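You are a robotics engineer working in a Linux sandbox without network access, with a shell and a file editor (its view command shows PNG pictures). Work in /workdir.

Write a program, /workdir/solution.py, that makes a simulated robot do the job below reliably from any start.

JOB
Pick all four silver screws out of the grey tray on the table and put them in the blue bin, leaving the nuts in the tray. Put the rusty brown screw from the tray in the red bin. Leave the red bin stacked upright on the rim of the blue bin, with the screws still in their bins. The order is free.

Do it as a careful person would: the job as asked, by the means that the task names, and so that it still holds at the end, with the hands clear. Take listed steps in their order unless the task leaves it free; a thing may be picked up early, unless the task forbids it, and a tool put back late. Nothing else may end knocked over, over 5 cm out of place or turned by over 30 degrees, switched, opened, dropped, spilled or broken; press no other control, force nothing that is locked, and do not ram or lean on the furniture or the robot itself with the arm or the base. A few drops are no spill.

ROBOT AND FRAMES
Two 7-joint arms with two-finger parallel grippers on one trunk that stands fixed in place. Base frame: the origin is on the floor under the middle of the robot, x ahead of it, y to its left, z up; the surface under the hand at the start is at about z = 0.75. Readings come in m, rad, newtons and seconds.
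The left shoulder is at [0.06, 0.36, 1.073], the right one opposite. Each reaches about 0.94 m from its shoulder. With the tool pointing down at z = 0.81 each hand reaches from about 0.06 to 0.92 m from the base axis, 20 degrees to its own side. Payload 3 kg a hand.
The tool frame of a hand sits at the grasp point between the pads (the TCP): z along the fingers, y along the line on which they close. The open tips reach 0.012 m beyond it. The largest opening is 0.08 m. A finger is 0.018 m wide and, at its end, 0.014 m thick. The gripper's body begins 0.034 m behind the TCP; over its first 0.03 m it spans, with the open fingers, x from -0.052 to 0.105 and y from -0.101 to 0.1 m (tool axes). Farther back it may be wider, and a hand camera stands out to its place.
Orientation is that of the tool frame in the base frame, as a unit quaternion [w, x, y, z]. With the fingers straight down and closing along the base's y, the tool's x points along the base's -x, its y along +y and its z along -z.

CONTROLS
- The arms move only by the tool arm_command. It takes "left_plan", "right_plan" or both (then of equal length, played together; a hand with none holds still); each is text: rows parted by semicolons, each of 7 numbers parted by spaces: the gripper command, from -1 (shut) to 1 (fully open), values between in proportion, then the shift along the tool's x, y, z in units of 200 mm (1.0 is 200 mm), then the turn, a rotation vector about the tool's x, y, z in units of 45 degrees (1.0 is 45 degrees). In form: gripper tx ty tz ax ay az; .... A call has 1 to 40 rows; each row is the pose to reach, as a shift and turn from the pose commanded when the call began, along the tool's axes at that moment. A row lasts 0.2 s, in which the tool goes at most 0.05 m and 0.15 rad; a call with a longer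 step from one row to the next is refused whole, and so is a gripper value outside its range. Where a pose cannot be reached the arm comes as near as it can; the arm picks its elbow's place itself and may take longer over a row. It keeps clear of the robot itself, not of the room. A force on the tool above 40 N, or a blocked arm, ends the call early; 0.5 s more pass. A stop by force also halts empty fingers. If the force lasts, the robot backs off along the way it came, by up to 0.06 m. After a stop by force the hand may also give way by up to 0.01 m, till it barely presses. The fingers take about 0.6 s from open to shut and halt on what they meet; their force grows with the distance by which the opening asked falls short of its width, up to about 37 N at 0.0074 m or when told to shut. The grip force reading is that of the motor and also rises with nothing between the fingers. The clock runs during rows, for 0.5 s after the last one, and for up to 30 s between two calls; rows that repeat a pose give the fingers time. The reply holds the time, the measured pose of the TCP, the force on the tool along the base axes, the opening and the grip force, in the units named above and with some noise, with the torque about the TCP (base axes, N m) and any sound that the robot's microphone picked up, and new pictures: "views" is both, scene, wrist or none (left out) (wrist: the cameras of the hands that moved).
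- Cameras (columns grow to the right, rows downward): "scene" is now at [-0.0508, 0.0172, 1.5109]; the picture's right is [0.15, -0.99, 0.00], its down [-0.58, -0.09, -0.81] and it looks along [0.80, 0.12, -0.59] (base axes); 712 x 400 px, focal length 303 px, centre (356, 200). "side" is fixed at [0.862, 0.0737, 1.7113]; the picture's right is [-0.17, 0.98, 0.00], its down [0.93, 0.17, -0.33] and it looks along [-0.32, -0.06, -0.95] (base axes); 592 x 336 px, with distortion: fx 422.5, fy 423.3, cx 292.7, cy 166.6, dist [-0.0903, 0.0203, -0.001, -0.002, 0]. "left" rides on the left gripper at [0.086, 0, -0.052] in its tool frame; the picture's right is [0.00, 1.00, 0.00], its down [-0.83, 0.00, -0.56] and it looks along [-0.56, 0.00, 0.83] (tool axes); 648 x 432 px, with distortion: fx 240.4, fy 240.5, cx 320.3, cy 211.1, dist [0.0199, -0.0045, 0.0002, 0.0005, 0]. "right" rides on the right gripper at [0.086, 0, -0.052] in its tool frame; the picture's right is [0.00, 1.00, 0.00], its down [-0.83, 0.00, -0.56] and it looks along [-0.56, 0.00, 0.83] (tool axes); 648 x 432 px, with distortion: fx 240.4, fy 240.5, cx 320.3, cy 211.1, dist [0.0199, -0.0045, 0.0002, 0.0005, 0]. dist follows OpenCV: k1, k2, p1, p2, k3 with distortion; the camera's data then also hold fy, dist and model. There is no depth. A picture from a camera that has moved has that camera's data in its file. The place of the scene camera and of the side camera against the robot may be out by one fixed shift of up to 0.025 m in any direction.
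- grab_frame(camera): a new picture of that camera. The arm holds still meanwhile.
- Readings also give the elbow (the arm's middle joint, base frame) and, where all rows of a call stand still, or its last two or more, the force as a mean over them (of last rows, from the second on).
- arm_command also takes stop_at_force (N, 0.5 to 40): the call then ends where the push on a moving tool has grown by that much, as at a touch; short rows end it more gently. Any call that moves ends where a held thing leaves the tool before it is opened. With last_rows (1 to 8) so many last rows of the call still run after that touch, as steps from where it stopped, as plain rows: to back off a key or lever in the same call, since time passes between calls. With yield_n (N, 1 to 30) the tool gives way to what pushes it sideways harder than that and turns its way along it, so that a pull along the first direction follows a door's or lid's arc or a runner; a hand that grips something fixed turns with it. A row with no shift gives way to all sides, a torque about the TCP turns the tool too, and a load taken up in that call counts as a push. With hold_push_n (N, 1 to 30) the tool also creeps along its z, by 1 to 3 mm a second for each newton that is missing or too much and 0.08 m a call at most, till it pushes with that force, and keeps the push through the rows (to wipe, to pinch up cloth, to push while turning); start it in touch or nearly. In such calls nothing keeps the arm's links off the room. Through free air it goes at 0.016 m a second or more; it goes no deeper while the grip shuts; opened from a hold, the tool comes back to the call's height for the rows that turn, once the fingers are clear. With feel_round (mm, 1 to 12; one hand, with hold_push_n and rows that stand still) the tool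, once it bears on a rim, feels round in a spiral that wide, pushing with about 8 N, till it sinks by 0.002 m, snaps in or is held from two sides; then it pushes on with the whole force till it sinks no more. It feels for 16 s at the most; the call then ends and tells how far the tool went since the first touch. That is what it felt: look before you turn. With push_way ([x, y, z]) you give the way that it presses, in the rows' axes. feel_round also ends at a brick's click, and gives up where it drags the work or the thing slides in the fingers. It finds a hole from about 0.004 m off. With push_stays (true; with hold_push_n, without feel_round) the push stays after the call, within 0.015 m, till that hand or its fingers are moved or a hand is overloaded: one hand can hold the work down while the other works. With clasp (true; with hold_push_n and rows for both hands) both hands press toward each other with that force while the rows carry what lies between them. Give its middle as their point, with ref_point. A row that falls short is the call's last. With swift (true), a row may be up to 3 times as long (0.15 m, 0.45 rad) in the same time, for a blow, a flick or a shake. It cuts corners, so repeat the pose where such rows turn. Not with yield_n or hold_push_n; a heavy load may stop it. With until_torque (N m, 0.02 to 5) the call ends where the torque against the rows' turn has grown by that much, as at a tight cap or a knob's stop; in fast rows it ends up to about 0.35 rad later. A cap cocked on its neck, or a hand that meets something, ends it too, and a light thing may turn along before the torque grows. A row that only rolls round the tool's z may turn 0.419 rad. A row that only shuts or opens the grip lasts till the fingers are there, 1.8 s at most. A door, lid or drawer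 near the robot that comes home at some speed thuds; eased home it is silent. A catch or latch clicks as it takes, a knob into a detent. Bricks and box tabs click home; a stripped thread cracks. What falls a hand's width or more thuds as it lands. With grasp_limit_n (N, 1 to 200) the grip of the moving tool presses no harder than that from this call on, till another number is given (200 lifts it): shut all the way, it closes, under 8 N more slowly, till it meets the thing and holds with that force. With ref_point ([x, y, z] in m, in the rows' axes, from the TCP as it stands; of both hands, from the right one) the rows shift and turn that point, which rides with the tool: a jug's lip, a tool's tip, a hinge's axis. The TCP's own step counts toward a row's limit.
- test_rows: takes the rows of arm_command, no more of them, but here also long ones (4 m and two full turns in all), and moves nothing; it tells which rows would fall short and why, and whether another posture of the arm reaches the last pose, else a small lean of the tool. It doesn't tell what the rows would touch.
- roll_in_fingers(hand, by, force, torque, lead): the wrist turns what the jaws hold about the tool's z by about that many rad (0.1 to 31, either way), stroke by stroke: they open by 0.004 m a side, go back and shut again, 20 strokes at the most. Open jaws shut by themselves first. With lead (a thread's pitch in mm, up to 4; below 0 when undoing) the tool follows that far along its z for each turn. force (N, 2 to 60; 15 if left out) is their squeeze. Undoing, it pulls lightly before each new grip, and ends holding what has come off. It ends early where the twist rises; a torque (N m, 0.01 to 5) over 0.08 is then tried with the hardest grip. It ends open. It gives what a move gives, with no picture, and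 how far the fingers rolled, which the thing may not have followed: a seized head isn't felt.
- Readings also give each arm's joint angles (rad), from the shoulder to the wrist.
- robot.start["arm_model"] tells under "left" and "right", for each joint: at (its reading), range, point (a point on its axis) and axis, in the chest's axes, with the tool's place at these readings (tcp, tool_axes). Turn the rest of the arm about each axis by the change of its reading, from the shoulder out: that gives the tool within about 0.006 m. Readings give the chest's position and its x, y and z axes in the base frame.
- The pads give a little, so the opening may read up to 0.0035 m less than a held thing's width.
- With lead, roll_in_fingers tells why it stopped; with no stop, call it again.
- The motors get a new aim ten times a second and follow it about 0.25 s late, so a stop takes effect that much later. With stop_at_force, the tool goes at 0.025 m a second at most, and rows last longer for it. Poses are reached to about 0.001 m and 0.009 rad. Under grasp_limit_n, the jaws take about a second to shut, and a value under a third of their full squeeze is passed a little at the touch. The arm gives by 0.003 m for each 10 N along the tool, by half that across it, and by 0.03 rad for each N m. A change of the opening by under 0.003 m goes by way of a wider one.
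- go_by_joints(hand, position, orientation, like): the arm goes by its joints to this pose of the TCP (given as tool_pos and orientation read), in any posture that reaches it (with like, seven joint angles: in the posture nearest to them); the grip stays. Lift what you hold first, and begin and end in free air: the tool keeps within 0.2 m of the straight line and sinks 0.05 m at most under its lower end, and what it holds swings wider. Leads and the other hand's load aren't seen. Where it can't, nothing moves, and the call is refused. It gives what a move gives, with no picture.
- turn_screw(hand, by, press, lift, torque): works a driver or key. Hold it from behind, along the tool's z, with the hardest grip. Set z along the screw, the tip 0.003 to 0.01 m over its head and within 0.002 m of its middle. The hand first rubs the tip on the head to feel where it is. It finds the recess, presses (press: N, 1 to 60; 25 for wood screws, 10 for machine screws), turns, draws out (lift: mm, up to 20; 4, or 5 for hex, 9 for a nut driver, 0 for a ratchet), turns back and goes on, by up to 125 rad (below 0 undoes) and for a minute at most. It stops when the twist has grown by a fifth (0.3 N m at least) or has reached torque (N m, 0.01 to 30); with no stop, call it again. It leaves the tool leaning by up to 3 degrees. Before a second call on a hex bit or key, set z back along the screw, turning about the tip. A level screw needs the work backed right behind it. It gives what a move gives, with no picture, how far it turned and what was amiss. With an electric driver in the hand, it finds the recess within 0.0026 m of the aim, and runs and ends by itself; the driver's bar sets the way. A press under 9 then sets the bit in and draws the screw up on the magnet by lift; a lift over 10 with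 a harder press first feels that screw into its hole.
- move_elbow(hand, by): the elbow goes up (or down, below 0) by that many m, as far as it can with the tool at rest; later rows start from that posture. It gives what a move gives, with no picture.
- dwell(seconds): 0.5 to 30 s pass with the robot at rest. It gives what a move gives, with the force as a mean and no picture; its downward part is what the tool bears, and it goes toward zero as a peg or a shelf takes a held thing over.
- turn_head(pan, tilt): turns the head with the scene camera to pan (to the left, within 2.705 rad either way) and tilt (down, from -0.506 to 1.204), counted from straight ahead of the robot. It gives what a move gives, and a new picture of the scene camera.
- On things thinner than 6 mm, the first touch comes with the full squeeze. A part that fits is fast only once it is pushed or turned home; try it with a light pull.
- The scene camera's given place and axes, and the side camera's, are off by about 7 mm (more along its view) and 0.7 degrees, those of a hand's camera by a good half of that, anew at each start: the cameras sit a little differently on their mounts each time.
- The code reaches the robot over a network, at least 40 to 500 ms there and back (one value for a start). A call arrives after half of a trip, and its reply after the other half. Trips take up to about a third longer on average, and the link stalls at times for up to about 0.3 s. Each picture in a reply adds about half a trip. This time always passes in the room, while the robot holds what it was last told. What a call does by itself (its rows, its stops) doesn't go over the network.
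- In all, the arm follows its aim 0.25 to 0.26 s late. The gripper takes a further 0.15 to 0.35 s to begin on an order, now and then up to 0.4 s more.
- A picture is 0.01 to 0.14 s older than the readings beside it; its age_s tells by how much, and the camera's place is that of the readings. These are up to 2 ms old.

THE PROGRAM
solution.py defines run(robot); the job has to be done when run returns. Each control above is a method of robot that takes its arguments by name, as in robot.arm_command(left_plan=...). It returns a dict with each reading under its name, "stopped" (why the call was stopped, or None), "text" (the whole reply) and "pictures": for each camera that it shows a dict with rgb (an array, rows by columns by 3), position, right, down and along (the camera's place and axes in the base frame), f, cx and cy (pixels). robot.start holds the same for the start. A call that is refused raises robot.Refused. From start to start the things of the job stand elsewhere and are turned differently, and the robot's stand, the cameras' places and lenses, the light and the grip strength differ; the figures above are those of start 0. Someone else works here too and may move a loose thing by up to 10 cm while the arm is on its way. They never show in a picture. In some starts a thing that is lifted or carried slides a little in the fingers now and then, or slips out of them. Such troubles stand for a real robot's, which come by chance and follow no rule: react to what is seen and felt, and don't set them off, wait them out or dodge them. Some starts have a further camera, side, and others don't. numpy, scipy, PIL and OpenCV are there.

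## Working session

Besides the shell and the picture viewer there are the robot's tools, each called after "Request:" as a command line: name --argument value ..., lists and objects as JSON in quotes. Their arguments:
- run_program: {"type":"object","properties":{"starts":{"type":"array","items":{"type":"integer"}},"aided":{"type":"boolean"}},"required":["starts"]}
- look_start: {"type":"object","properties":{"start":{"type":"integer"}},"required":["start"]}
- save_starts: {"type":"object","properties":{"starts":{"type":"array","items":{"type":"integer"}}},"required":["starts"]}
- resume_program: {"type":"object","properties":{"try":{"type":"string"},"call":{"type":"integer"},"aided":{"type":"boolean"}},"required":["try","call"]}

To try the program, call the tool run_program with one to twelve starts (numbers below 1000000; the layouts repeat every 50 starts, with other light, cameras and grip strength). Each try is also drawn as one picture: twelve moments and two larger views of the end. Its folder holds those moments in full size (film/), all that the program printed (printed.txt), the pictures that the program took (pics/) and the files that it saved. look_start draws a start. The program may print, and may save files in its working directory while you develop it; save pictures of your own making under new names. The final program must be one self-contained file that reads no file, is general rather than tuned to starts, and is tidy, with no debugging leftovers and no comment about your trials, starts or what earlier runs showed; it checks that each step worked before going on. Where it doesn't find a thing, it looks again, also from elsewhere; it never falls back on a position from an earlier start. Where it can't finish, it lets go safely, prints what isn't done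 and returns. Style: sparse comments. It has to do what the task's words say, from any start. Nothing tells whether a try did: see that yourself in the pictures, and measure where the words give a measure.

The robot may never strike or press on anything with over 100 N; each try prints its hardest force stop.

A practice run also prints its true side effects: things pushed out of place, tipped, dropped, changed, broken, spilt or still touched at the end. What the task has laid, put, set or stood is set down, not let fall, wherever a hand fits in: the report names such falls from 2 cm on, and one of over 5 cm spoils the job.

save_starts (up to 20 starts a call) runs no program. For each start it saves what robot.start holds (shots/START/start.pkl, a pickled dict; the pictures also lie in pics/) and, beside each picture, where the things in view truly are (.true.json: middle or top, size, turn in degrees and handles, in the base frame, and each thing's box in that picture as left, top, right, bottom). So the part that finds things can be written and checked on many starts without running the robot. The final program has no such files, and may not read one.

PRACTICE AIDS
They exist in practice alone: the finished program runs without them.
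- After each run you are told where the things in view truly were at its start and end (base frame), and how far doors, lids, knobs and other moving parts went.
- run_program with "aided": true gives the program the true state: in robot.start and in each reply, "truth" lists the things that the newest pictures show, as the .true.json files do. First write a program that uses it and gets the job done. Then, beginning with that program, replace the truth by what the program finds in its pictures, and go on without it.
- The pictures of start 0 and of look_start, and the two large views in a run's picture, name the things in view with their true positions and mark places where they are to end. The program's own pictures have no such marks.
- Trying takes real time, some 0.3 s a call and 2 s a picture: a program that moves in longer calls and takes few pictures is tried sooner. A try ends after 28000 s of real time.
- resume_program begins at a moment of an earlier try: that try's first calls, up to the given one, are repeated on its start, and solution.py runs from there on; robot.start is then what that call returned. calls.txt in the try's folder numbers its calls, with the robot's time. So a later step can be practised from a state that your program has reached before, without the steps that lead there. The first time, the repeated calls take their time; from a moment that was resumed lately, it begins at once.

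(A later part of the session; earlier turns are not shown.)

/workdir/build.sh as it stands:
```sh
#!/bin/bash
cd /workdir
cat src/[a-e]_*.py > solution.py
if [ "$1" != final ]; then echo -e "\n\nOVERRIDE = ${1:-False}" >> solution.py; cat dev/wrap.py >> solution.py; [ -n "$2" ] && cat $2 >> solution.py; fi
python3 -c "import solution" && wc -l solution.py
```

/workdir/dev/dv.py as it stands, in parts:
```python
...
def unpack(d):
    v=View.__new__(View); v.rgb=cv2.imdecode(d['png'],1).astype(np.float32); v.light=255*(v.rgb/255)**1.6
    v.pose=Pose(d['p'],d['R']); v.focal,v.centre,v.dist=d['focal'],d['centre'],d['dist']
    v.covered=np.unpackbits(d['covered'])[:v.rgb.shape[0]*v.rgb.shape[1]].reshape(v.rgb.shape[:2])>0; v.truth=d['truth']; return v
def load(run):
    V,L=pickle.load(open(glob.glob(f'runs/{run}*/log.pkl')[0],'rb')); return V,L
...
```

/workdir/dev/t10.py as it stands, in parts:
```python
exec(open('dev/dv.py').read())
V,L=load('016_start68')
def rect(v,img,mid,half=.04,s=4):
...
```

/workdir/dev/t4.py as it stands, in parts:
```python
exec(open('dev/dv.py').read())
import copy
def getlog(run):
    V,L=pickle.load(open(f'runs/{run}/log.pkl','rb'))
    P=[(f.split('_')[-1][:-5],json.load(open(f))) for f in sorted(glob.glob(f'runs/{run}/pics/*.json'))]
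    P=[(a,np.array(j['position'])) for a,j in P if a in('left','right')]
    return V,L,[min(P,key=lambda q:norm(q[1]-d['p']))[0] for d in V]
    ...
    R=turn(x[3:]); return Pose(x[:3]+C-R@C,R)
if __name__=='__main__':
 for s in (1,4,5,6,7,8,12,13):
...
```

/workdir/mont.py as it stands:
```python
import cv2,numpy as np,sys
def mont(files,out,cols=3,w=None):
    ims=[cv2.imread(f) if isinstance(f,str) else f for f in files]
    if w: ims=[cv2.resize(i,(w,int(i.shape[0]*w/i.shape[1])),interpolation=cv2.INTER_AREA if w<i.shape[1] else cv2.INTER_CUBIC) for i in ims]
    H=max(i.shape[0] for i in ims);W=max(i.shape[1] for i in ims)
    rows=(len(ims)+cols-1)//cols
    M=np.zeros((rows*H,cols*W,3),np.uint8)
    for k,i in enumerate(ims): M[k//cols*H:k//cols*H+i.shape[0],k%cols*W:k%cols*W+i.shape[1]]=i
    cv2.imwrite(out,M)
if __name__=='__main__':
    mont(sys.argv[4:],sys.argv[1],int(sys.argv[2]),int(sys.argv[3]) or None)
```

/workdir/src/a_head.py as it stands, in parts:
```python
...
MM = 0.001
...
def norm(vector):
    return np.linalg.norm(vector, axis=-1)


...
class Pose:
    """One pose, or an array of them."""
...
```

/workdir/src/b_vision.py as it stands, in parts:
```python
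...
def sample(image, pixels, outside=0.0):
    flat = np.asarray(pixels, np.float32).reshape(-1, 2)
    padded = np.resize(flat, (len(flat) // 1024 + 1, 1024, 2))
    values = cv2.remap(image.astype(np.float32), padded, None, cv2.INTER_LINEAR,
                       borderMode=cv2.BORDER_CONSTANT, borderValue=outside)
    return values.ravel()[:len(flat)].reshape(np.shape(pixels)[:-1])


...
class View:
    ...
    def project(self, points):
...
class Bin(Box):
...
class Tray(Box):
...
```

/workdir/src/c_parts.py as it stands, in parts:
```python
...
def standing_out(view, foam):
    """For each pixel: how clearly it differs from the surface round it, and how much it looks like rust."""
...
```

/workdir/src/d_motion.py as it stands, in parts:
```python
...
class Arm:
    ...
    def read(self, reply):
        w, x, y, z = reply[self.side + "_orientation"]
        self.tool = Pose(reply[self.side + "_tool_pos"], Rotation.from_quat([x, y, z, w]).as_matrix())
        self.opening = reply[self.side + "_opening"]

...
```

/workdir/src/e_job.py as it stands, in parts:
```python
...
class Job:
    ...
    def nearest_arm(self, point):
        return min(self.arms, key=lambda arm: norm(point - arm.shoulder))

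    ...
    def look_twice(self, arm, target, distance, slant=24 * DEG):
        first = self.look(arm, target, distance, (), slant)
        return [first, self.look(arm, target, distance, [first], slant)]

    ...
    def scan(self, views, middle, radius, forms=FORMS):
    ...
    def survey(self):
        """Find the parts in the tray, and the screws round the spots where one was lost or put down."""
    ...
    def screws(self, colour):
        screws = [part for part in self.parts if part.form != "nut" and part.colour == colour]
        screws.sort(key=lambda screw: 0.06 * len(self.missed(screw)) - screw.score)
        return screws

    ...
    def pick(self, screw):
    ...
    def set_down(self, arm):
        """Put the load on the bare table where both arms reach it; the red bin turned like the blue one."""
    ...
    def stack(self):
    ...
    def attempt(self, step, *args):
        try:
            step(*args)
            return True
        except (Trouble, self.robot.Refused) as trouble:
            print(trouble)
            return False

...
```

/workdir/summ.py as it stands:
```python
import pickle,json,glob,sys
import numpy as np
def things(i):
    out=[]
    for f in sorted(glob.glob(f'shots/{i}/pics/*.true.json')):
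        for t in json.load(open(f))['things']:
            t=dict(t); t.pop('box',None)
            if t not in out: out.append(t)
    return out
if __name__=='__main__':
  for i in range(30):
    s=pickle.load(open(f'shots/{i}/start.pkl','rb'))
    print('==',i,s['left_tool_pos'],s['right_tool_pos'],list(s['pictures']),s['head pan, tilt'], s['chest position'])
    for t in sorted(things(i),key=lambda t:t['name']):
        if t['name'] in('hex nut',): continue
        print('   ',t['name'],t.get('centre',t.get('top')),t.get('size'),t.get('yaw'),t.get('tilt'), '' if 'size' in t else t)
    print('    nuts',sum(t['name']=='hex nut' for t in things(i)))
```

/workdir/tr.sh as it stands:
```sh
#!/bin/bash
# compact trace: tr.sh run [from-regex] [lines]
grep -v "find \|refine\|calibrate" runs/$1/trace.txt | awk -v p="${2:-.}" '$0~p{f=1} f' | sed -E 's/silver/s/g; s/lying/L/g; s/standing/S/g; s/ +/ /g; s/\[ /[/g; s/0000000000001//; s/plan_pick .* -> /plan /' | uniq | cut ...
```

```bash
cd /workdir && cat dev/t4.py; cat > dev/ds.py <<'EOF'
exec(open('dev/dv.py').read())
import os
RUNS=[r for r in sorted(os.listdir('runs')) if r[:3] in('011','012','013','014','015','016','017','018','019','020','021','022') and os.path.exists(f'runs/{r}/log.pkl')]
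def scans(run):
    V,L=pickle.load(open(f'runs/{run}/log.pkl','rb'))
    for e in L:
        if e[0]=='scan': yield V,e
def job_of(e):
    J=Job.__new__(Job); J.tray,J.red,J.blue=Tray(),Bin('red'),Bin('blue')
    for b,p in zip((J.tray,J.red,J.blue),e[5]): b.pose=Pose(*p) if p else None
    return J
def truths(V,e):
    out=[]
    for i in e[1]:
        for t in V[i]['truth']:
            if ('screw' in t['name'] or 'nut' in t['name']) and all(norm(np.subtract(t['centre'],o['centre']))>.002 for o in out): out.append(t)
    return out
if __name__=='__main__' and sys.argv[0].endswith('ds.py'):
    for r in RUNS:
        S=[e for V,e in scans(r)]
        print(r,[(len(e[1]),'F' if e[2][2]>.8 else 'T') for e in S].count((3,'F')),sum(len(e[1])==2 and e[2][2]>.8 for e in S),sum(len(e[1])==1 for e in S),'table',sum(e[2][2]<.8 for e in S))
    V,e=next(scans('016_start68'))
    for t in truths(V,e): print(t)
EOF
python3 dev/ds.py
```

```text
exec(open('dev/dv.py').read())
import copy
def getlog(run):
    V,L=pickle.load(open(f'runs/{run}/log.pkl','rb'))
    P=[(f.split('_')[-1][:-5],json.load(open(f))) for f in sorted(glob.glob(f'runs/{run}/pics/*.json'))]
    P=[(a,np.array(j['position'])) for a,j in P if a in('left','right')]
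    return V,L,[min(P,key=lambda q:norm(q[1]-d['p']))[0] for d in V]
BIAS=np.array([0,1.1,.9,0,0,0])*MM
C=np.array([0,.042,.091])
def tweak(x):
    R=turn(x[3:]); return Pose(x[:3]+C-R@C,R)
if __name__=='__main__':
 for s in (1,4,5,6,7,8,12,13):
    V,L,S=getlog(f'009_start{s}')
    use={}
    for e in L:
        if e[0]=='refine' and e[5]>.4 and e[4][0][2]<.76 and e[1]!='tray':
            for i in e[2]: use[i]=e[1]
    F=[]
    for i,n in list(use.items())[:22]:
        v=unpack(V[i]); P=truepose(v,n); v.pose=v.pose.nudged(BIAS)
        if S[i]=='left' and P is not None: F.append((v,P,*box_of(n).edges(v,P,6),n))
    def gaps(F,m,y):
        out=[]
        for v,P,p,n,seen,name in F:
            w=copy.copy(v); w.pose=v.pose@tweak(m); k=3*(name=='red bin')
            out.append(((w.project(P.nudged([y[k]*MM,y[k+1]*MM,0,0,0,y[k+2]*MM]).apply(p))-seen)*n).sum(1))
        return np.nan_to_num(np.concatenate(out))
    line=f'{s}'
    for st,sr in((1e-6,1e-6),(1e-6,.005),(.0005,.005),(.001,.01)):
        sig=np.repeat([st,sr],3)
        r=least_squares(lambda x:np.append(gaps(F[:4],x[:6]*sig,x[6:]),x[:6]*1.5),np.zeros(12),loss='soft_l1',f_scale=.5); m=r.x[:6]*sig
        E=[least_squares(lambda y:np.append(gaps([f],m,y),y*.001),np.zeros(6),loss='soft_l1',f_scale=.5) for f in F[4:]]
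        d=np.array([e.x[:3]+e.x[3:] for e in E])
        line+=f' | rms {np.sqrt((d[:,:2]**2).sum(1).mean()):.1f} max {norm(d[:,:2]).max():.1f} res {np.median(abs(np.concatenate([e.fun for e in E]))):.2f}'
    print(line,(m*1000).round(1),flush=True)
011_start11 1 6 6 table 0
011_start13 2 6 6 table 0
011_start14 3 8 8 table 7
011_start22 1 5 5 table 0
011_start3 4 7 11 table 14
011_start8 1 5 5 table 0
015_start10 1 5 5 table 0
015_start13 1 5 5 table 0
015_start14 1 5 7 table 4
015_start15 1 5 5 table 0
015_start16 1 5 5 table 0
015_start17 1 5 5 table 0
015_start18 1 5 5 table 0
015_start3 1 6 9 table 6
016_start19 1 5 8 table 6
016_start20 1 5 5 table 0
016_start53 1 6 9 table 6
016_start63 1 5 5 table 0
016_start64 1 5 7 table 4
016_start68 3 6 9 table 11
{'name': 'button head screw', 'centre': [0.75, -0.091, 0.826], 'size': [0.012, 0.012, 0.024], 'yaw': -90.0, 'tilt': 0, 'foot_top_z': [0.814, 0.838]}
{'name': 'button head screw', 'centre': [0.738, -0.211, 0.819], 'size': [0.012, 0.012, 0.024], 'yaw': -90.0, 'tilt': 98, 'foot_top_z': [0.811, 0.826]}
{'name': 'button head screw', 'centre': [0.81, -0.211, 0.826], 'size': [0.012, 0.012, 0.024], 'yaw': -90.0, 'tilt': 0, 'foot_top_z': [0.814, 0.838]}
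{'name': 'button head screw', 'centre': [0.858, -0.211, 0.819], 'size': [0.012, 0.012, 0.024], 'yaw': -90.0, 'tilt': 98, 'foot_top_z': [0.811, 0.826]}
{'name': 'rusty screw', 'centre': [0.738, -0.151, 0.819], 'size': [0.012, 0.012, 0.024], 'yaw': -90.0, 'tilt': 98, 'foot_top_z': [0.811, 0.826]}
{'name': 'hex nut', 'centre': [0.835, -0.138, 0.817], 'size': [0.012, 0.01, 0.005], 'yaw': -71.0, 'tilt': 0, 'foot_top_z': [0.814, 0.819]}
{'name': 'hex nut', 'centre': [0.852, -0.136, 0.817], 'size': [0.012, 0.01, 0.005], 'yaw': -48.0, 'tilt': 0, 'foot_top_z': [0.814, 0.819]}
{'name': 'hex nut', 'centre': [0.826, -0.119, 0.817], 'size': [0.012, 0.01, 0.005], 'yaw': -105.0, 'tilt': 0, 'foot_top_z': [0.814, 0.819]}
{'name': 'hex nut', 'centre': [0.857, -0.125, 0.817], 'size': [0.012, 0.01, 0.005], 'yaw': -85.0, 'tilt': 0, 'foot_top_z': [0.814, 0.819]}
{'name': 'hex nut', 'centre': [0.877, -0.11, 0.82], 'size': [0.012, 0.01, 0.005], 'yaw': -139.0, 'tilt': 133, 'foot_top_z': [0.812, 0.827]}
{'name': 'hex nut', 'centre': [0.848, -0.094, 0.817], 'size': [0.012, 0.01, 0.005], 'yaw': -62.0, 'tilt': 0, 'foot_top_z': [0.814, 0.819]}
{'name': 'hex nut', 'centre': [0.884, -0.101, 0.817], 'size': [0.012, 0.01, 0.005], 'yaw': -53.0, 'tilt': 0, 'foot_top_z': [0.814, 0.819]}
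{'name': 'hex nut', 'centre': [0.855, -0.079, 0.817], 'size': [0.012, 0.01, 0.005], 'yaw': -39.0, 'tilt': 0, 'foot_top_z': [0.814, 0.819]}
```

```bash
cd /workdir && cat > dev/t11.py <<'EOF'
exec(open('dev/ds.py').read())
def rect(v,img,mid,half=.04,s=4):
    a=np.arange(-half,half,MM/s); P=mid+np.stack(np.meshgrid(a,a,[0]),-1)[:,:,0]
    px=v.project(P).astype(np.float32); return cv2.remap(img,px,None,cv2.INTER_CUBIC)
rows=[]
for r in ['015_start10','015_start15','015_start16','015_start17','016_start19','016_start20','016_start53','016_start68']:
    row=[]
    S=list(scans(r)); V=S[0][0]
    e0=S[0][1]; T=truths(V,e0)
    nuts=np.mean([t['centre'] for t in T if 'nut' in t['name']],axis=0)
    ly=[t['centre'] for t in T if 'button' in t['name'] and t['tilt']>50][0]
    st=[t['centre'] for t in T if 'button' in t['name'] and t['tilt']<50][0]
    v=unpack(V[e0[1][1]]); im=v.rgb[...,::-1].astype(np.uint8)
    row+=[rect(v,im,np.array(nuts),.05,2),rect(v,im,np.array(ly),.025,4),rect(v,im,np.array(st),.025,4)]
    for c in (ly,st):
        for V,e in S:
            if len(e[1])==2 and norm(e[2][:2]-c[:2])<.01:
                for i in e[1]:
                    v=unpack(V[i]); row.append(rect(v,v.rgb[...,::-1].astype(np.uint8),np.array(c),.025,4))
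                break
        else: row+=[np.zeros((200,200,3),np.uint8)]*2
    rows.append(np.hstack([cv2.resize(x,(200,200)) for x in row]))
cv2.imwrite('v/a.png',np.vstack(rows))
EOF
python3 dev/t11.py
```

```text
(no output)
```

View /workdir/v/a.png

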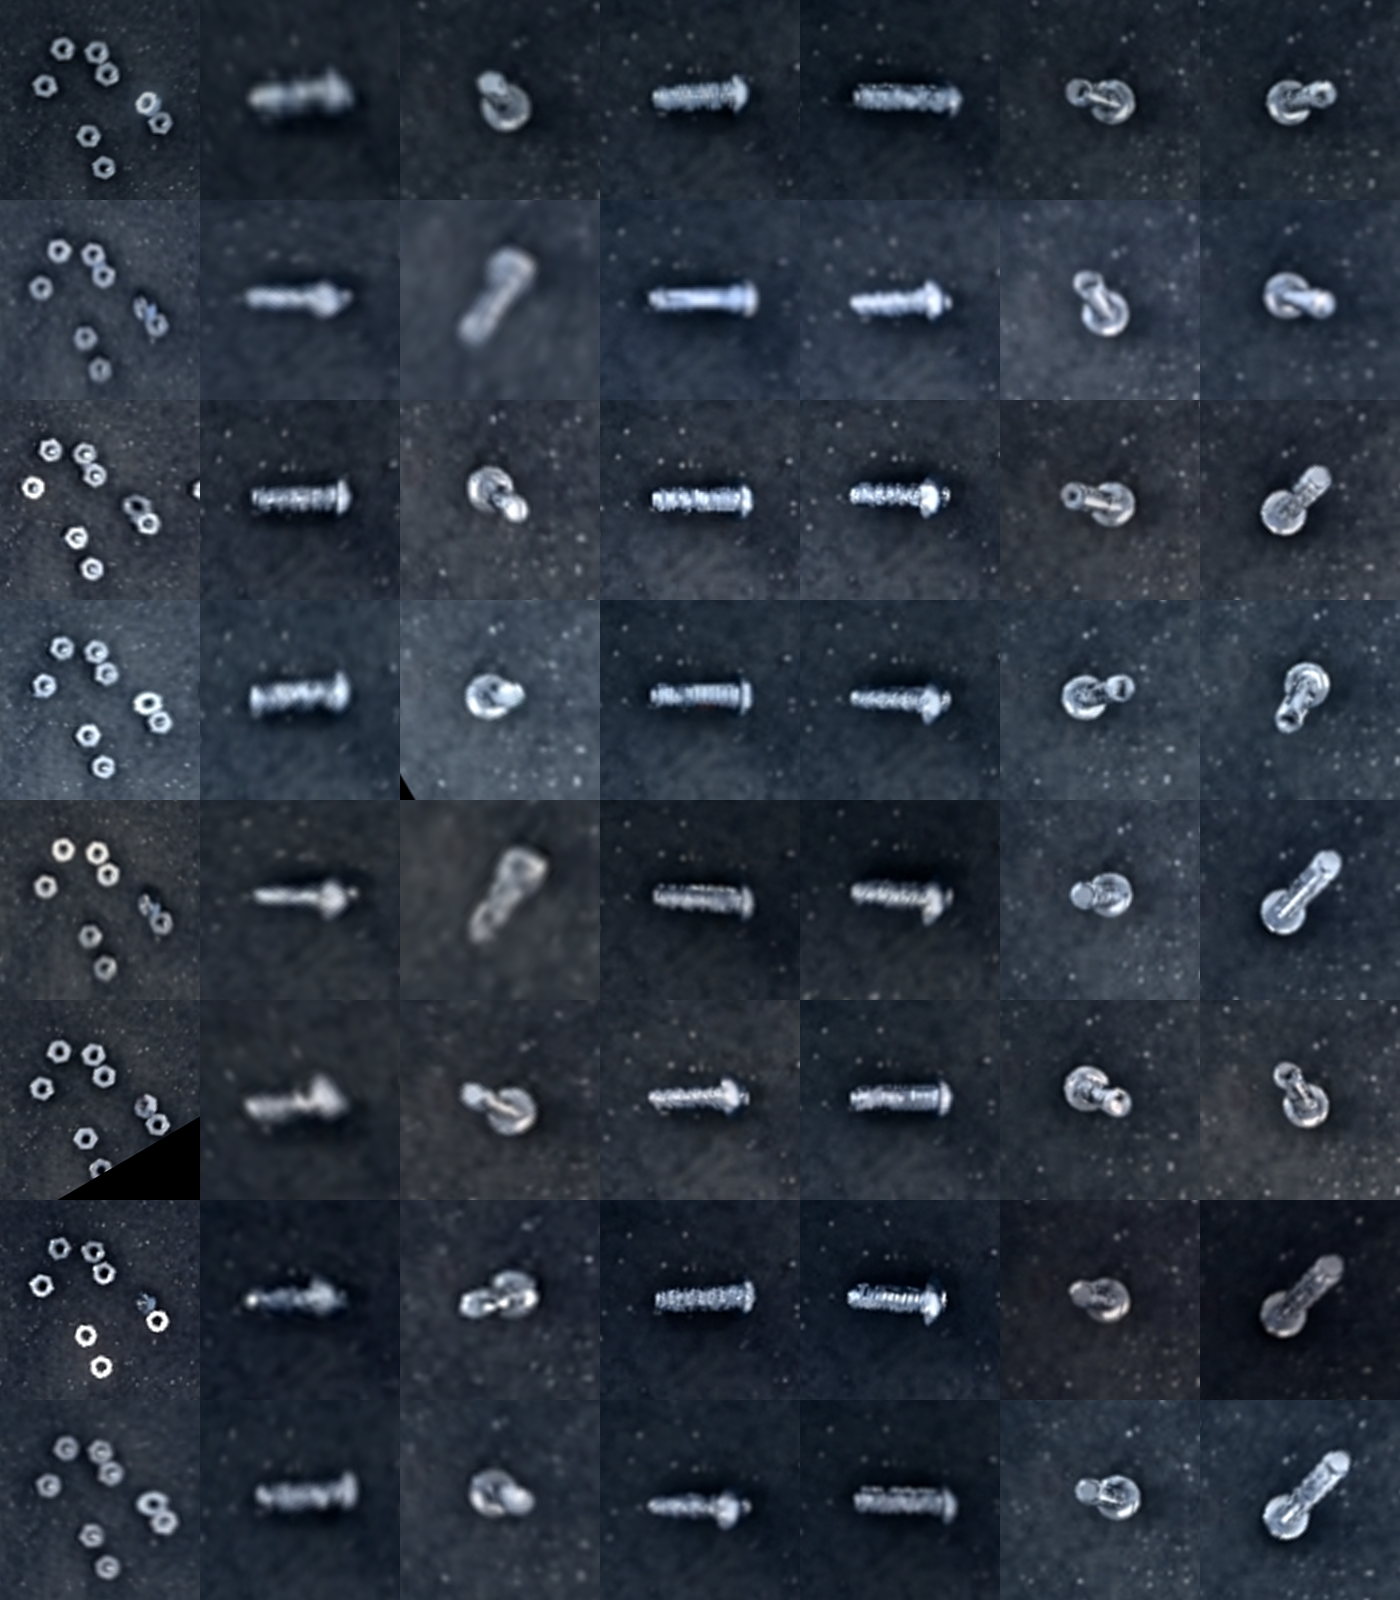

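```bash
cd /workdir && cat > dev/t12.py <<'EOF'
exec(open('dev/ds.py').read())
def rect(v,img,mid,half=.04,s=4):
    a=np.arange(-half,half,MM/s); P=mid+np.stack(np.meshgrid(a,a,[0]),-1)[:,:,0]
    px=v.project(P).astype(np.float32); return cv2.remap(img,px,None,cv2.INTER_CUBIC)
tiles=[]
for r in ['011_start14','011_start3','015_start14','015_start3','016_start19','016_start53','016_start64','016_start68']:
    n=0
    for V,e in scans(r):
        if e[2][2]<.8 and len(e[1])==2 and n<3:
            T=[t for t in truths(V,e) if norm(np.subtract(t['centre'],e[2]))<.1 and t['centre'][2]<.77 and 'screw' in t['name']]
            for t in T[:1]:
                n+=1
                for i in e[1]:
                    v=unpack(V[i]); c=np.array(t['centre'])
                    tiles.append(np.vstack([rect(v,v.rgb[...,::-1].astype(np.uint8),c,.02,3),cv2.cvtColor(rect(v,(standing_out(v,False)[0]*255).astype(np.uint8),c,.02,3),cv2.COLOR_GRAY2BGR)]))
tiles=[cv2.resize(t,(120,240)) for t in tiles]
while len(tiles)%12: tiles.append(tiles[0]*0)
cv2.imwrite('v/a.png',np.vstack([np.hstack(tiles[i:i+12]) for i in range(0,len(tiles),12)]))
EOF
python3 dev/t12.py
```

```text
(no output)
```

View /workdir/v/a.png

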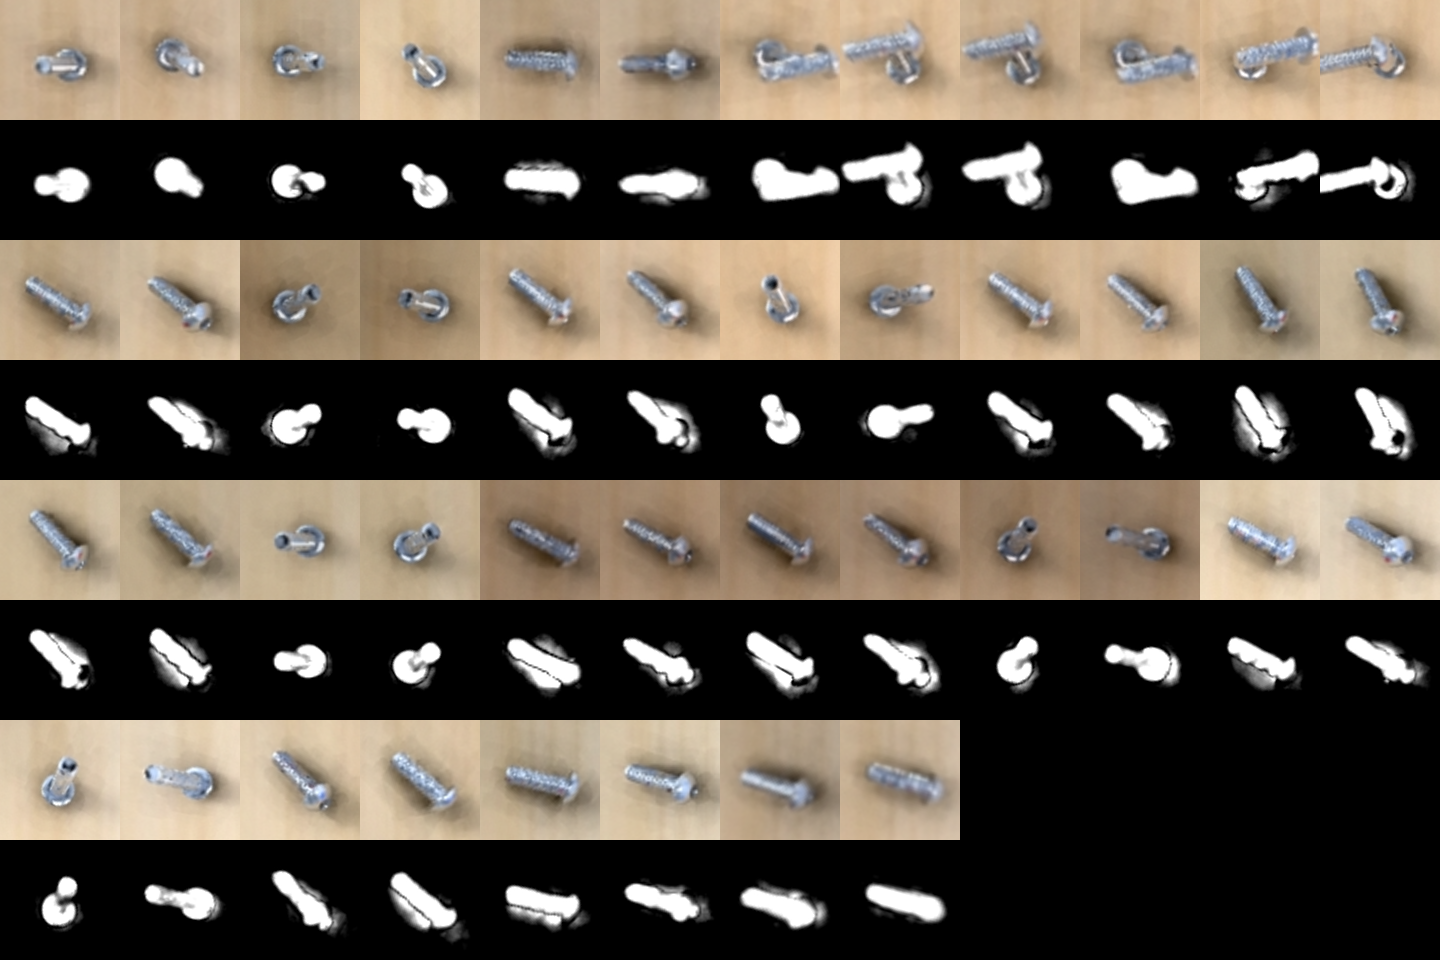

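```bash
cd /workdir && cat > dev/x2.py <<'EOF'


def _do(self):
    self.attempt(self.prepare)
    self.survey()
    nuts = np.mean([p.spot for p in self.parts if p.form == "nut"], axis=0)
    self.scan(self.look_twice(self.nearest_arm(nuts), nuts, 0.15), nuts, 0.06)
    arm = self.pick(self.screws("rusty")[0])
    self.set_down(arm)
    for d in (0.15, 0.2):
        self.scan(self.look_twice(arm, self.strays[0], d), self.strays[0], 0.1)
Job.do = _do
EOF
./build.sh False dev/x2.py
```

```text
1416 solution.py
```

Request:
run_program --starts '[17,7,27,21]' --aided true

```text
start 17: the program ran to its end; ended at 155 s after 95 calls; force stops 0; side effects: none; picture: runs/017_start17/film.png
truly, at the start (base frame, m): button head screw middle [0.745, -0.04, 0.826], turned -90.0 degrees; blue parts bin middle [0.583, 0.16, 0.787], turned -157.0 degrees; button head screw middle [0.733, -0.16, 0.819], turned -90.0 degrees; button head screw middle [0.805, -0.16, 0.826], turned -90.0 degrees; button head screw middle [0.853, -0.16, 0.819], turned -90.0 degrees; rusty screw middle [0.733, -0.1, 0.819], turned -90.0 degrees; red parts bin middle [0.324, -0.019, 0.787], turned 174.0 degrees; blue bin's stacking rim top [0.583, 0.159, 0.819], turned -157.0 degrees; grey tray middle [0.795, -0.1, 0.809], turned -90.0 degrees; foam insert middle [0.795, -0.1, 0.784], turned -90.0 degrees; hex nut middle [0.83, -0.087, 0.817], turned -71.0 degrees; hex nut middle [0.821, -0.068, 0.817], turned -105.0 degrees; hex nut middle [0.847, -0.085, 0.817], turned -48.0 degrees; hex nut middle [0.852, -0.074, 0.817], turned -85.0 degrees; top right small parts cabinet drawer middle [0.893, 0.496, 0.944], slid to 0.0 (shut 0.0, open 0.125); hex nut middle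 [0.843, -0.043, 0.817], turned -62.0 degrees
truly, at the end (base frame, m): button head screw middle [0.745, -0.041, 0.826], turned -90.0 degrees; blue parts bin middle [0.583, 0.16, 0.787], turned -157.0 degrees; button head screw middle [0.734, -0.16, 0.819], turned -90.0 degrees; button head screw middle [0.805, -0.161, 0.826], turned -90.0 degrees; button head screw middle [0.854, -0.161, 0.819], turned -90.0 degrees; rusty screw middle [0.432, -0.239, 0.754], turned -122.0 degrees; red parts bin middle [0.324, -0.019, 0.787], turned 174.0 degrees; blue bin's stacking rim top [0.583, 0.159, 0.819], turned -157.0 degrees; grey tray middle [0.795, -0.1, 0.809], turned -90.0 degrees; foam insert middle [0.795, -0.101, 0.784], turned -90.0 degrees; pick-up magnet middle [0.58, 0.51, 0.783], turned -90.0 degrees; tapped test plate middle [0.56, 0.69, 0.76], turned -90.0 degrees; hex nut middle [0.821, -0.069, 0.817], turned -105.0 degrees; hex nut middle [0.83, -0.087, 0.817], turned -71.0 degrees
truly, parts that move: top right small parts cabinet drawer slides from 0 (shut) to 125 (open) mm: 0 at the start, 0 to 0 on the way, 0 at the end; scale power key slides from 0 (shut) to 2 (open) mm: -0 at the start, -0 to -0 on the way, -0 at the end; scale tare key slides from 0 (shut) to 2 (open) mm: -0 at the start, -0 to -0 on the way, -0 at the end; gauge lifting knob slides from 0 (shut) to 25 (open) mm: -0 at the start, -0 to -0 on the way, -0 at the end; scale part dial turns from -45 (shut) to 45 (open) degrees: -45 at the start, -45 to -45 on the way, -45 at the end

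cpu 12 views 22

start 7: the program ran to its end; ended at 140 s after 96 calls; force stops 0; side effects: none; picture: runs/017_start7/film.png
truly, at the start (base frame, m): button head screw middle [0.634, 0.01, 0.826], turned -90.0 degrees; blue parts bin middle [0.74, 0.249, 0.787], turned -68.0 degrees; button head screw middle [0.622, -0.11, 0.819], turned -90.0 degrees; button head screw middle [0.694, -0.11, 0.826], turned -90.0 degrees; button head screw middle [0.742, -0.11, 0.819], turned -90.0 degrees; rusty screw middle [0.622, -0.05, 0.819], turned -90.0 degrees; red parts bin middle [0.292, 0.263, 0.787], turned 8.0 degrees; blue bin's stacking rim top [0.741, 0.25, 0.819], turned -68.0 degrees; hex nut middle [0.719, -0.037, 0.817], turned -71.0 degrees; hex nut middle [0.71, -0.018, 0.817], turned -105.0 degrees; hex nut middle [0.736, -0.035, 0.817], turned -48.0 degrees; hex nut middle [0.741, -0.024, 0.817], turned -85.0 degrees; grey tray middle [0.684, -0.05, 0.809], turned -90.0 degrees; hex nut middle [0.732, 0.007, 0.817], turned -62.0 degrees; hex nut middle [0.761, -0.009, 0.82], turned -139.0 degrees; foam insert middle [0.684, -0.05, 0.784], turned -90.0 degrees
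truly, at the end (base frame, m): button head screw middle [0.634, 0.011, 0.826], turned -90.0 degrees; blue parts bin middle [0.74, 0.249, 0.787], turned -68.0 degrees; button head screw middle [0.623, -0.109, 0.819], turned -90.0 degrees; button head screw middle [0.695, -0.109, 0.826], turned -90.0 degrees; rusty screw middle [0.34, 0.0, 0.754], turned -88.0 degrees; red parts bin middle [0.292, 0.263, 0.787], turned 8.0 degrees; blue bin's stacking rim top [0.741, 0.25, 0.819], turned -68.0 degrees; grey tray middle [0.684, -0.05, 0.809], turned -90.0 degrees; foam insert middle [0.684, -0.049, 0.784], turned -90.0 degrees; pick-up magnet middle [0.63, 0.56, 0.783], turned -90.0 degrees; yellow test screw middle [0.556, 0.722, 0.754], turned -120.0 degrees
truly, parts that move: scale power key slides from 0 (shut) to 2 (open) mm: -0 at the start, -0 to -0 on the way, -0 at the end; scale tare key slides from 0 (shut) to 2 (open) mm: -0 at the start, -0 to -0 on the way, -0 at the end; scale part dial turns from -45 (shut) to 45 (open) degrees: -45 at the start, -45 to -45 on the way, -45 at the end; gauge lifting knob slides from 0 (shut) to 25 (open) mm: -0 at the start, -0 to -0 on the way, -0 at the end; top right small parts cabinet drawer slides from 0 (shut) to 125 (open) mm: 0 at the start, 0 to 0 on the way, 0 at the end

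cpu 11 views 22

start 27: the program ran to its end; ended at 172 s after 98 calls; force stops 0; side effects: none; picture: runs/017_start27/film.png
truly, at the start (base frame, m): button head screw middle [0.7, 0.18, 0.826], turned -90.0 degrees; blue parts bin middle [0.71, 0.485, 0.787], turned 162.0 degrees; button head screw middle [0.688, 0.06, 0.819], turned -90.0 degrees; button head screw middle [0.76, 0.06, 0.826], turned -90.0 degrees; button head screw middle [0.808, 0.06, 0.819], turned -90.0 degrees; rusty screw middle [0.688, 0.12, 0.819], turned -90.0 degrees; red parts bin middle [0.296, 0.461, 0.787], turned -1.0 degrees; blue bin's stacking rim top [0.71, 0.484, 0.819], turned 162.0 degrees; grey tray middle [0.75, 0.12, 0.809], turned -90.0 degrees; hex nut middle [0.785, 0.133, 0.817], turned -71.0 degrees; hex nut middle [0.776, 0.152, 0.817], turned -105.0 degrees; foam insert middle [0.75, 0.12, 0.784], turned -90.0 degrees; pick-up magnet middle [0.58, 0.56, 0.783], turned -90.0 degrees; hex nut middle [0.802, 0.135, 0.817], turned -48.0 degrees; hex nut middle [0.807, 0.146, 0.817], turned -85.0 degrees; hex nut middle [0.798, 0.177, 0.817], turned -62.0 degrees
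truly, at the end (base frame, m): button head screw middle [0.7, 0.18, 0.826], turned -90.0 degrees; blue parts bin middle [0.71, 0.485, 0.787], turned 162.0 degrees; button head screw middle [0.688, 0.06, 0.819], turned -90.0 degrees; button head screw middle [0.76, 0.06, 0.826], turned -90.0 degrees; button head screw middle [0.808, 0.06, 0.819], turned -90.0 degrees; rusty screw middle [0.4, 0.0, 0.755], turned -90.0 degrees; red parts bin middle [0.296, 0.461, 0.787], turned -1.0 degrees; blue bin's stacking rim top [0.71, 0.484, 0.819], turned 162.0 degrees; grey tray middle [0.75, 0.12, 0.809], turned -90.0 degrees; foam insert middle [0.75, 0.12, 0.784], turned -90.0 degrees; pick-up magnet middle [0.58, 0.56, 0.783], turned -90.0 degrees; hex nut middle [0.776, 0.152, 0.817], turned -105.0 degrees; hex nut middle [0.785, 0.133, 0.817], turned -71.0 degrees; tapped test plate middle [0.56, 0.74, 0.76], turned -90.0 degrees; hex nut middle [0.802, 0.135, 0.817], turned -48.0 degrees; hex nut middle [0.807, 0.146, 0.817], turned -85.0 degrees
truly, parts that move: gauge lifting knob slides from 0 (shut) to 25 (open) mm: -0 at the start, -0 to -0 on the way, -0 at the end; scale power key slides from 0 (shut) to 2 (open) mm: -0 at the start, -0 to -0 on the way, -0 at the end; scale tare key slides from 0 (shut) to 2 (open) mm: -0 at the start, -0 to -0 on the way, -0 at the end; scale part dial turns from -45 (shut) to 45 (open) degrees: -45 at the start, -45 to -45 on the way, -45 at the end; top right small parts cabinet drawer slides from 0 (shut) to 125 (open) mm: 0 at the start, 0 to 0 on the way, 0 at the end; top third small parts cabinet drawer slides from 0 (shut) to 125 (open) mm: 0 at the start, 0 to 0 on the way, 0 at the end; middle right small parts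 cabinet drawer slides from 0 (shut) to 125 (open) mm: 0 at the start, 0 to 0 on the way, 0 at the end; top second small parts cabinet drawer slides from 0 (shut) to 125 (open) mm: 0 at the start, 0 to 0 on the way, 0 at the end

cpu 12 views 22

start 21: the program ran to its end; ended at 164 s after 97 calls; force stops 1, the hardest at 40 N; side effects: none; picture: runs/017_start21/film.png
truly, at the start (base frame, m): button head screw middle [0.646, 0.01, 0.826], turned -90.0 degrees; blue parts bin middle [0.773, 0.309, 0.787], turned -44.0 degrees; button head screw middle [0.634, -0.11, 0.819], turned -90.0 degrees; button head screw middle [0.706, -0.11, 0.826], turned -90.0 degrees; button head screw middle [0.754, -0.11, 0.819], turned -90.0 degrees; rusty screw middle [0.634, -0.05, 0.819], turned -90.0 degrees; red parts bin middle [0.332, 0.132, 0.787], turned -47.0 degrees; blue bin's stacking rim top [0.774, 0.31, 0.819], turned -44.0 degrees; pick-up magnet middle [0.58, 0.56, 0.783], turned -90.0 degrees; top right small parts cabinet drawer middle [0.893, 0.546, 0.944], slid to 0.0 (shut 0.0, open 0.125); middle right small parts cabinet drawer middle [0.893, 0.546, 0.864], slid to 0.0 (shut 0.0, open 0.125); hex nut middle [0.722, -0.018, 0.817], turned -105.0 degrees; hex nut middle [0.731, -0.037, 0.817], turned -71.0 degrees; grey tray middle [0.696, -0.05, 0.809], turned -90.0 degrees; brass nut middle [0.86, 0.636, 0.925], turned -76.0 degrees; foam insert middle [0.696, -0.05, 0.784], turned -90.0 degrees
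truly, at the end (base frame, m): blue parts bin middle [0.773, 0.309, 0.787], turned -44.0 degrees; button head screw middle [0.634, -0.11, 0.819], turned -90.0 degrees; button head screw middle [0.706, -0.11, 0.826], turned -90.0 degrees; rusty screw middle [0.342, -0.092, 0.754], turned -92.0 degrees; red parts bin middle [0.332, 0.132, 0.787], turned -47.0 degrees; blue bin's stacking rim top [0.774, 0.31, 0.819], turned -44.0 degrees; grey tray middle [0.696, -0.05, 0.809], turned -90.0 degrees; foam insert middle [0.696, -0.05, 0.784], turned -90.0 degrees; pick-up magnet middle [0.58, 0.56, 0.783], turned -90.0 degrees; yellow test screw middle [0.506, 0.722, 0.754], turned -120.0 degrees; black test screw middle [0.56, 0.74, 0.768], turned -90.0 degrees; tapped test plate middle [0.56, 0.74, 0.76], turned -90.0 degrees; hex nut middle [0.752, 0.023, 0.817], turned -39.0 degrees; black test screw middle [0.56, 0.775, 0.768], turned -90.0 degrees
truly, parts that move: top right small parts cabinet drawer slides from 0 (shut) to 125 (open) mm: 0 at the start, 0 to 0 on the way, 0 at the end; middle right small parts cabinet drawer slides from 0 (shut) to 125 (open) mm: 0 at the start, 0 to 0 on the way, 0 at the end; scale power key slides from 0 (shut) to 2 (open) mm: -0 at the start, -0 to -0 on the way, -0 at the end; scale tare key slides from 0 (shut) to 2 (open) mm: -0 at the start, -0 to -0 on the way, -0 at the end; scale part dial turns from -45 (shut) to 45 (open) degrees: -45 at the start, -45 to -45 on the way, -45 at the end; gauge lifting knob slides from 0 (shut) to 25 (open) mm: -0 at the start, -0 to -0 on the way, -0 at the end; top third small parts cabinet drawer slides from 0 (shut) to 125 (open) mm: 0 at the start, 0 to 0 on the way, 0 at the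 end; bottom right small parts cabinet drawer slides from 0 (shut) to 125 (open) mm: 0 at the start, 0 to 0 on the way, 0 at the end

cpu 12 views 22
```

```bash
cd /workdir && ./tr.sh 017_start21 "pick" 20; cat > dev/t12.py <<'EOF'
exec(open('dev/ds.py').read())
def rect(v,img,mid,half=.04,s=4):
    a=np.arange(-half,half,MM/s); P=mid+np.stack(np.meshgrid(a,a,[0]),-1)[:,:,0]
    px=v.project(P).astype(np.float32); return cv2.remap(img,px,None,cv2.INTER_CUBIC)
rows=[]
g3=lambda x:np.dstack([np.clip(x*255,0,255).astype(np.uint8)]*3)
for r in ['017_start17','017_start7','017_start27','017_start21']:
    tiles=[]
    S=[(V,e) for V,e in scans(r) if len(e[1])==2]
    for V,e in S[1:3]:
        t=[t for t in truths(V,e) if 'rusty' in t['name']][0]
        i=e[1][0]
        v=unpack(V[i]); c=np.array(t['centre'])
        ground = cv2.medianBlur(v.rgb.astype(np.uint8), 45).astype(np.float32)
        ratio = np.log((cv2.GaussianBlur(v.rgb, (0, 0), 0.6) + 15) / (ground + 15))
        R=rect(v,ratio,c,.025,3)
        tiles+=[rect(v,v.rgb[...,::-1].astype(np.uint8),c,.025,3),g3(.3+(R[...,0]-R[...,2])*.6),g3(.3+(R[...,0]-R[...,1])*1.2),g3(.5+R[...,1]*.5)]
        print(r,sample(ratio[...,0],v.project(c[None])),sample(ratio[...,1],v.project(c[None])),sample(ratio[...,2],v.project(c[None])))
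    rows.append(np.hstack(tiles))
cv2.imwrite('v/a.png',np.vstack(rows))
EOF
python3 dev/t12.py
```

```text
[99s] pick (L/rusty/0@[0.634 -0.051]:0.59)
 plan (right, hold(open 0.016, along -0.004))
 scan (v14, v15) nuts 0 | L/rusty/0@[0.633 -0.051]:0.81 err 1.4 | S/s/0@[0.645 0.009]:0.59 err 1.3 | L/s/0@[0.633 -0.111]:0.53 err 1.4
 plan (right, hold(open 0.016, along -0.004))
 scan (v16) nuts 0 | L/rusty/0@[0.634 -0.052]:0.93 err 1.8
 feel right ([0.629 -0.0517 0.823 ] yaw -0.0 p/r -0.0/0.0) -> True at [0.6292 -0.0519 0.8265] yaw 0.0 p/r -0.1/0.0 F [0.5, 0.6, 0.5]
 #68 STOP stopped in row 1 (right hand): the force on the tool passed its limit at 40 N (the readings are from after the stop); the commanded pose is now the me
 set_grip right (0) -> 0.0048
[126s] set_down (right)
 feel right ([0.336 -0.0904 0.7507] yaw 0.0 p/r -0.1/0.0) -> True at [0.3372 -0.0915 0.7629] yaw 0.0 p/r -0.1/0.0 F [-1.1, -0.3, 0.4]
 set_grip right (0.0220) -> 0.0224
 scan (v18, v19) nuts 0 | L/rusty/0@[0.342 -0.092]:0.71 err 0.5
 scan (v20, v21) nuts 0 | L/rusty/0@[0.342 -0.092]:0.68 err 0.5
017_start17 [0.7546] [0.1014] [-0.4456]
017_start17 [-0.4648] [-0.8268] [-1.0379]
017_start7 [0.7612] [0.1448] [-0.4329]
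017_start7 [-0.5412] [-0.8259] [-1.0125]
017_start27 [1.1363] [0.4239] [-0.0765]
017_start27 [-0.5036] [-0.8892] [-1.2225]
017_start21 [0.8494] [0.2386] [-0.2589]
017_start21 [-0.2895] [-0.5749] [-0.6662]
```

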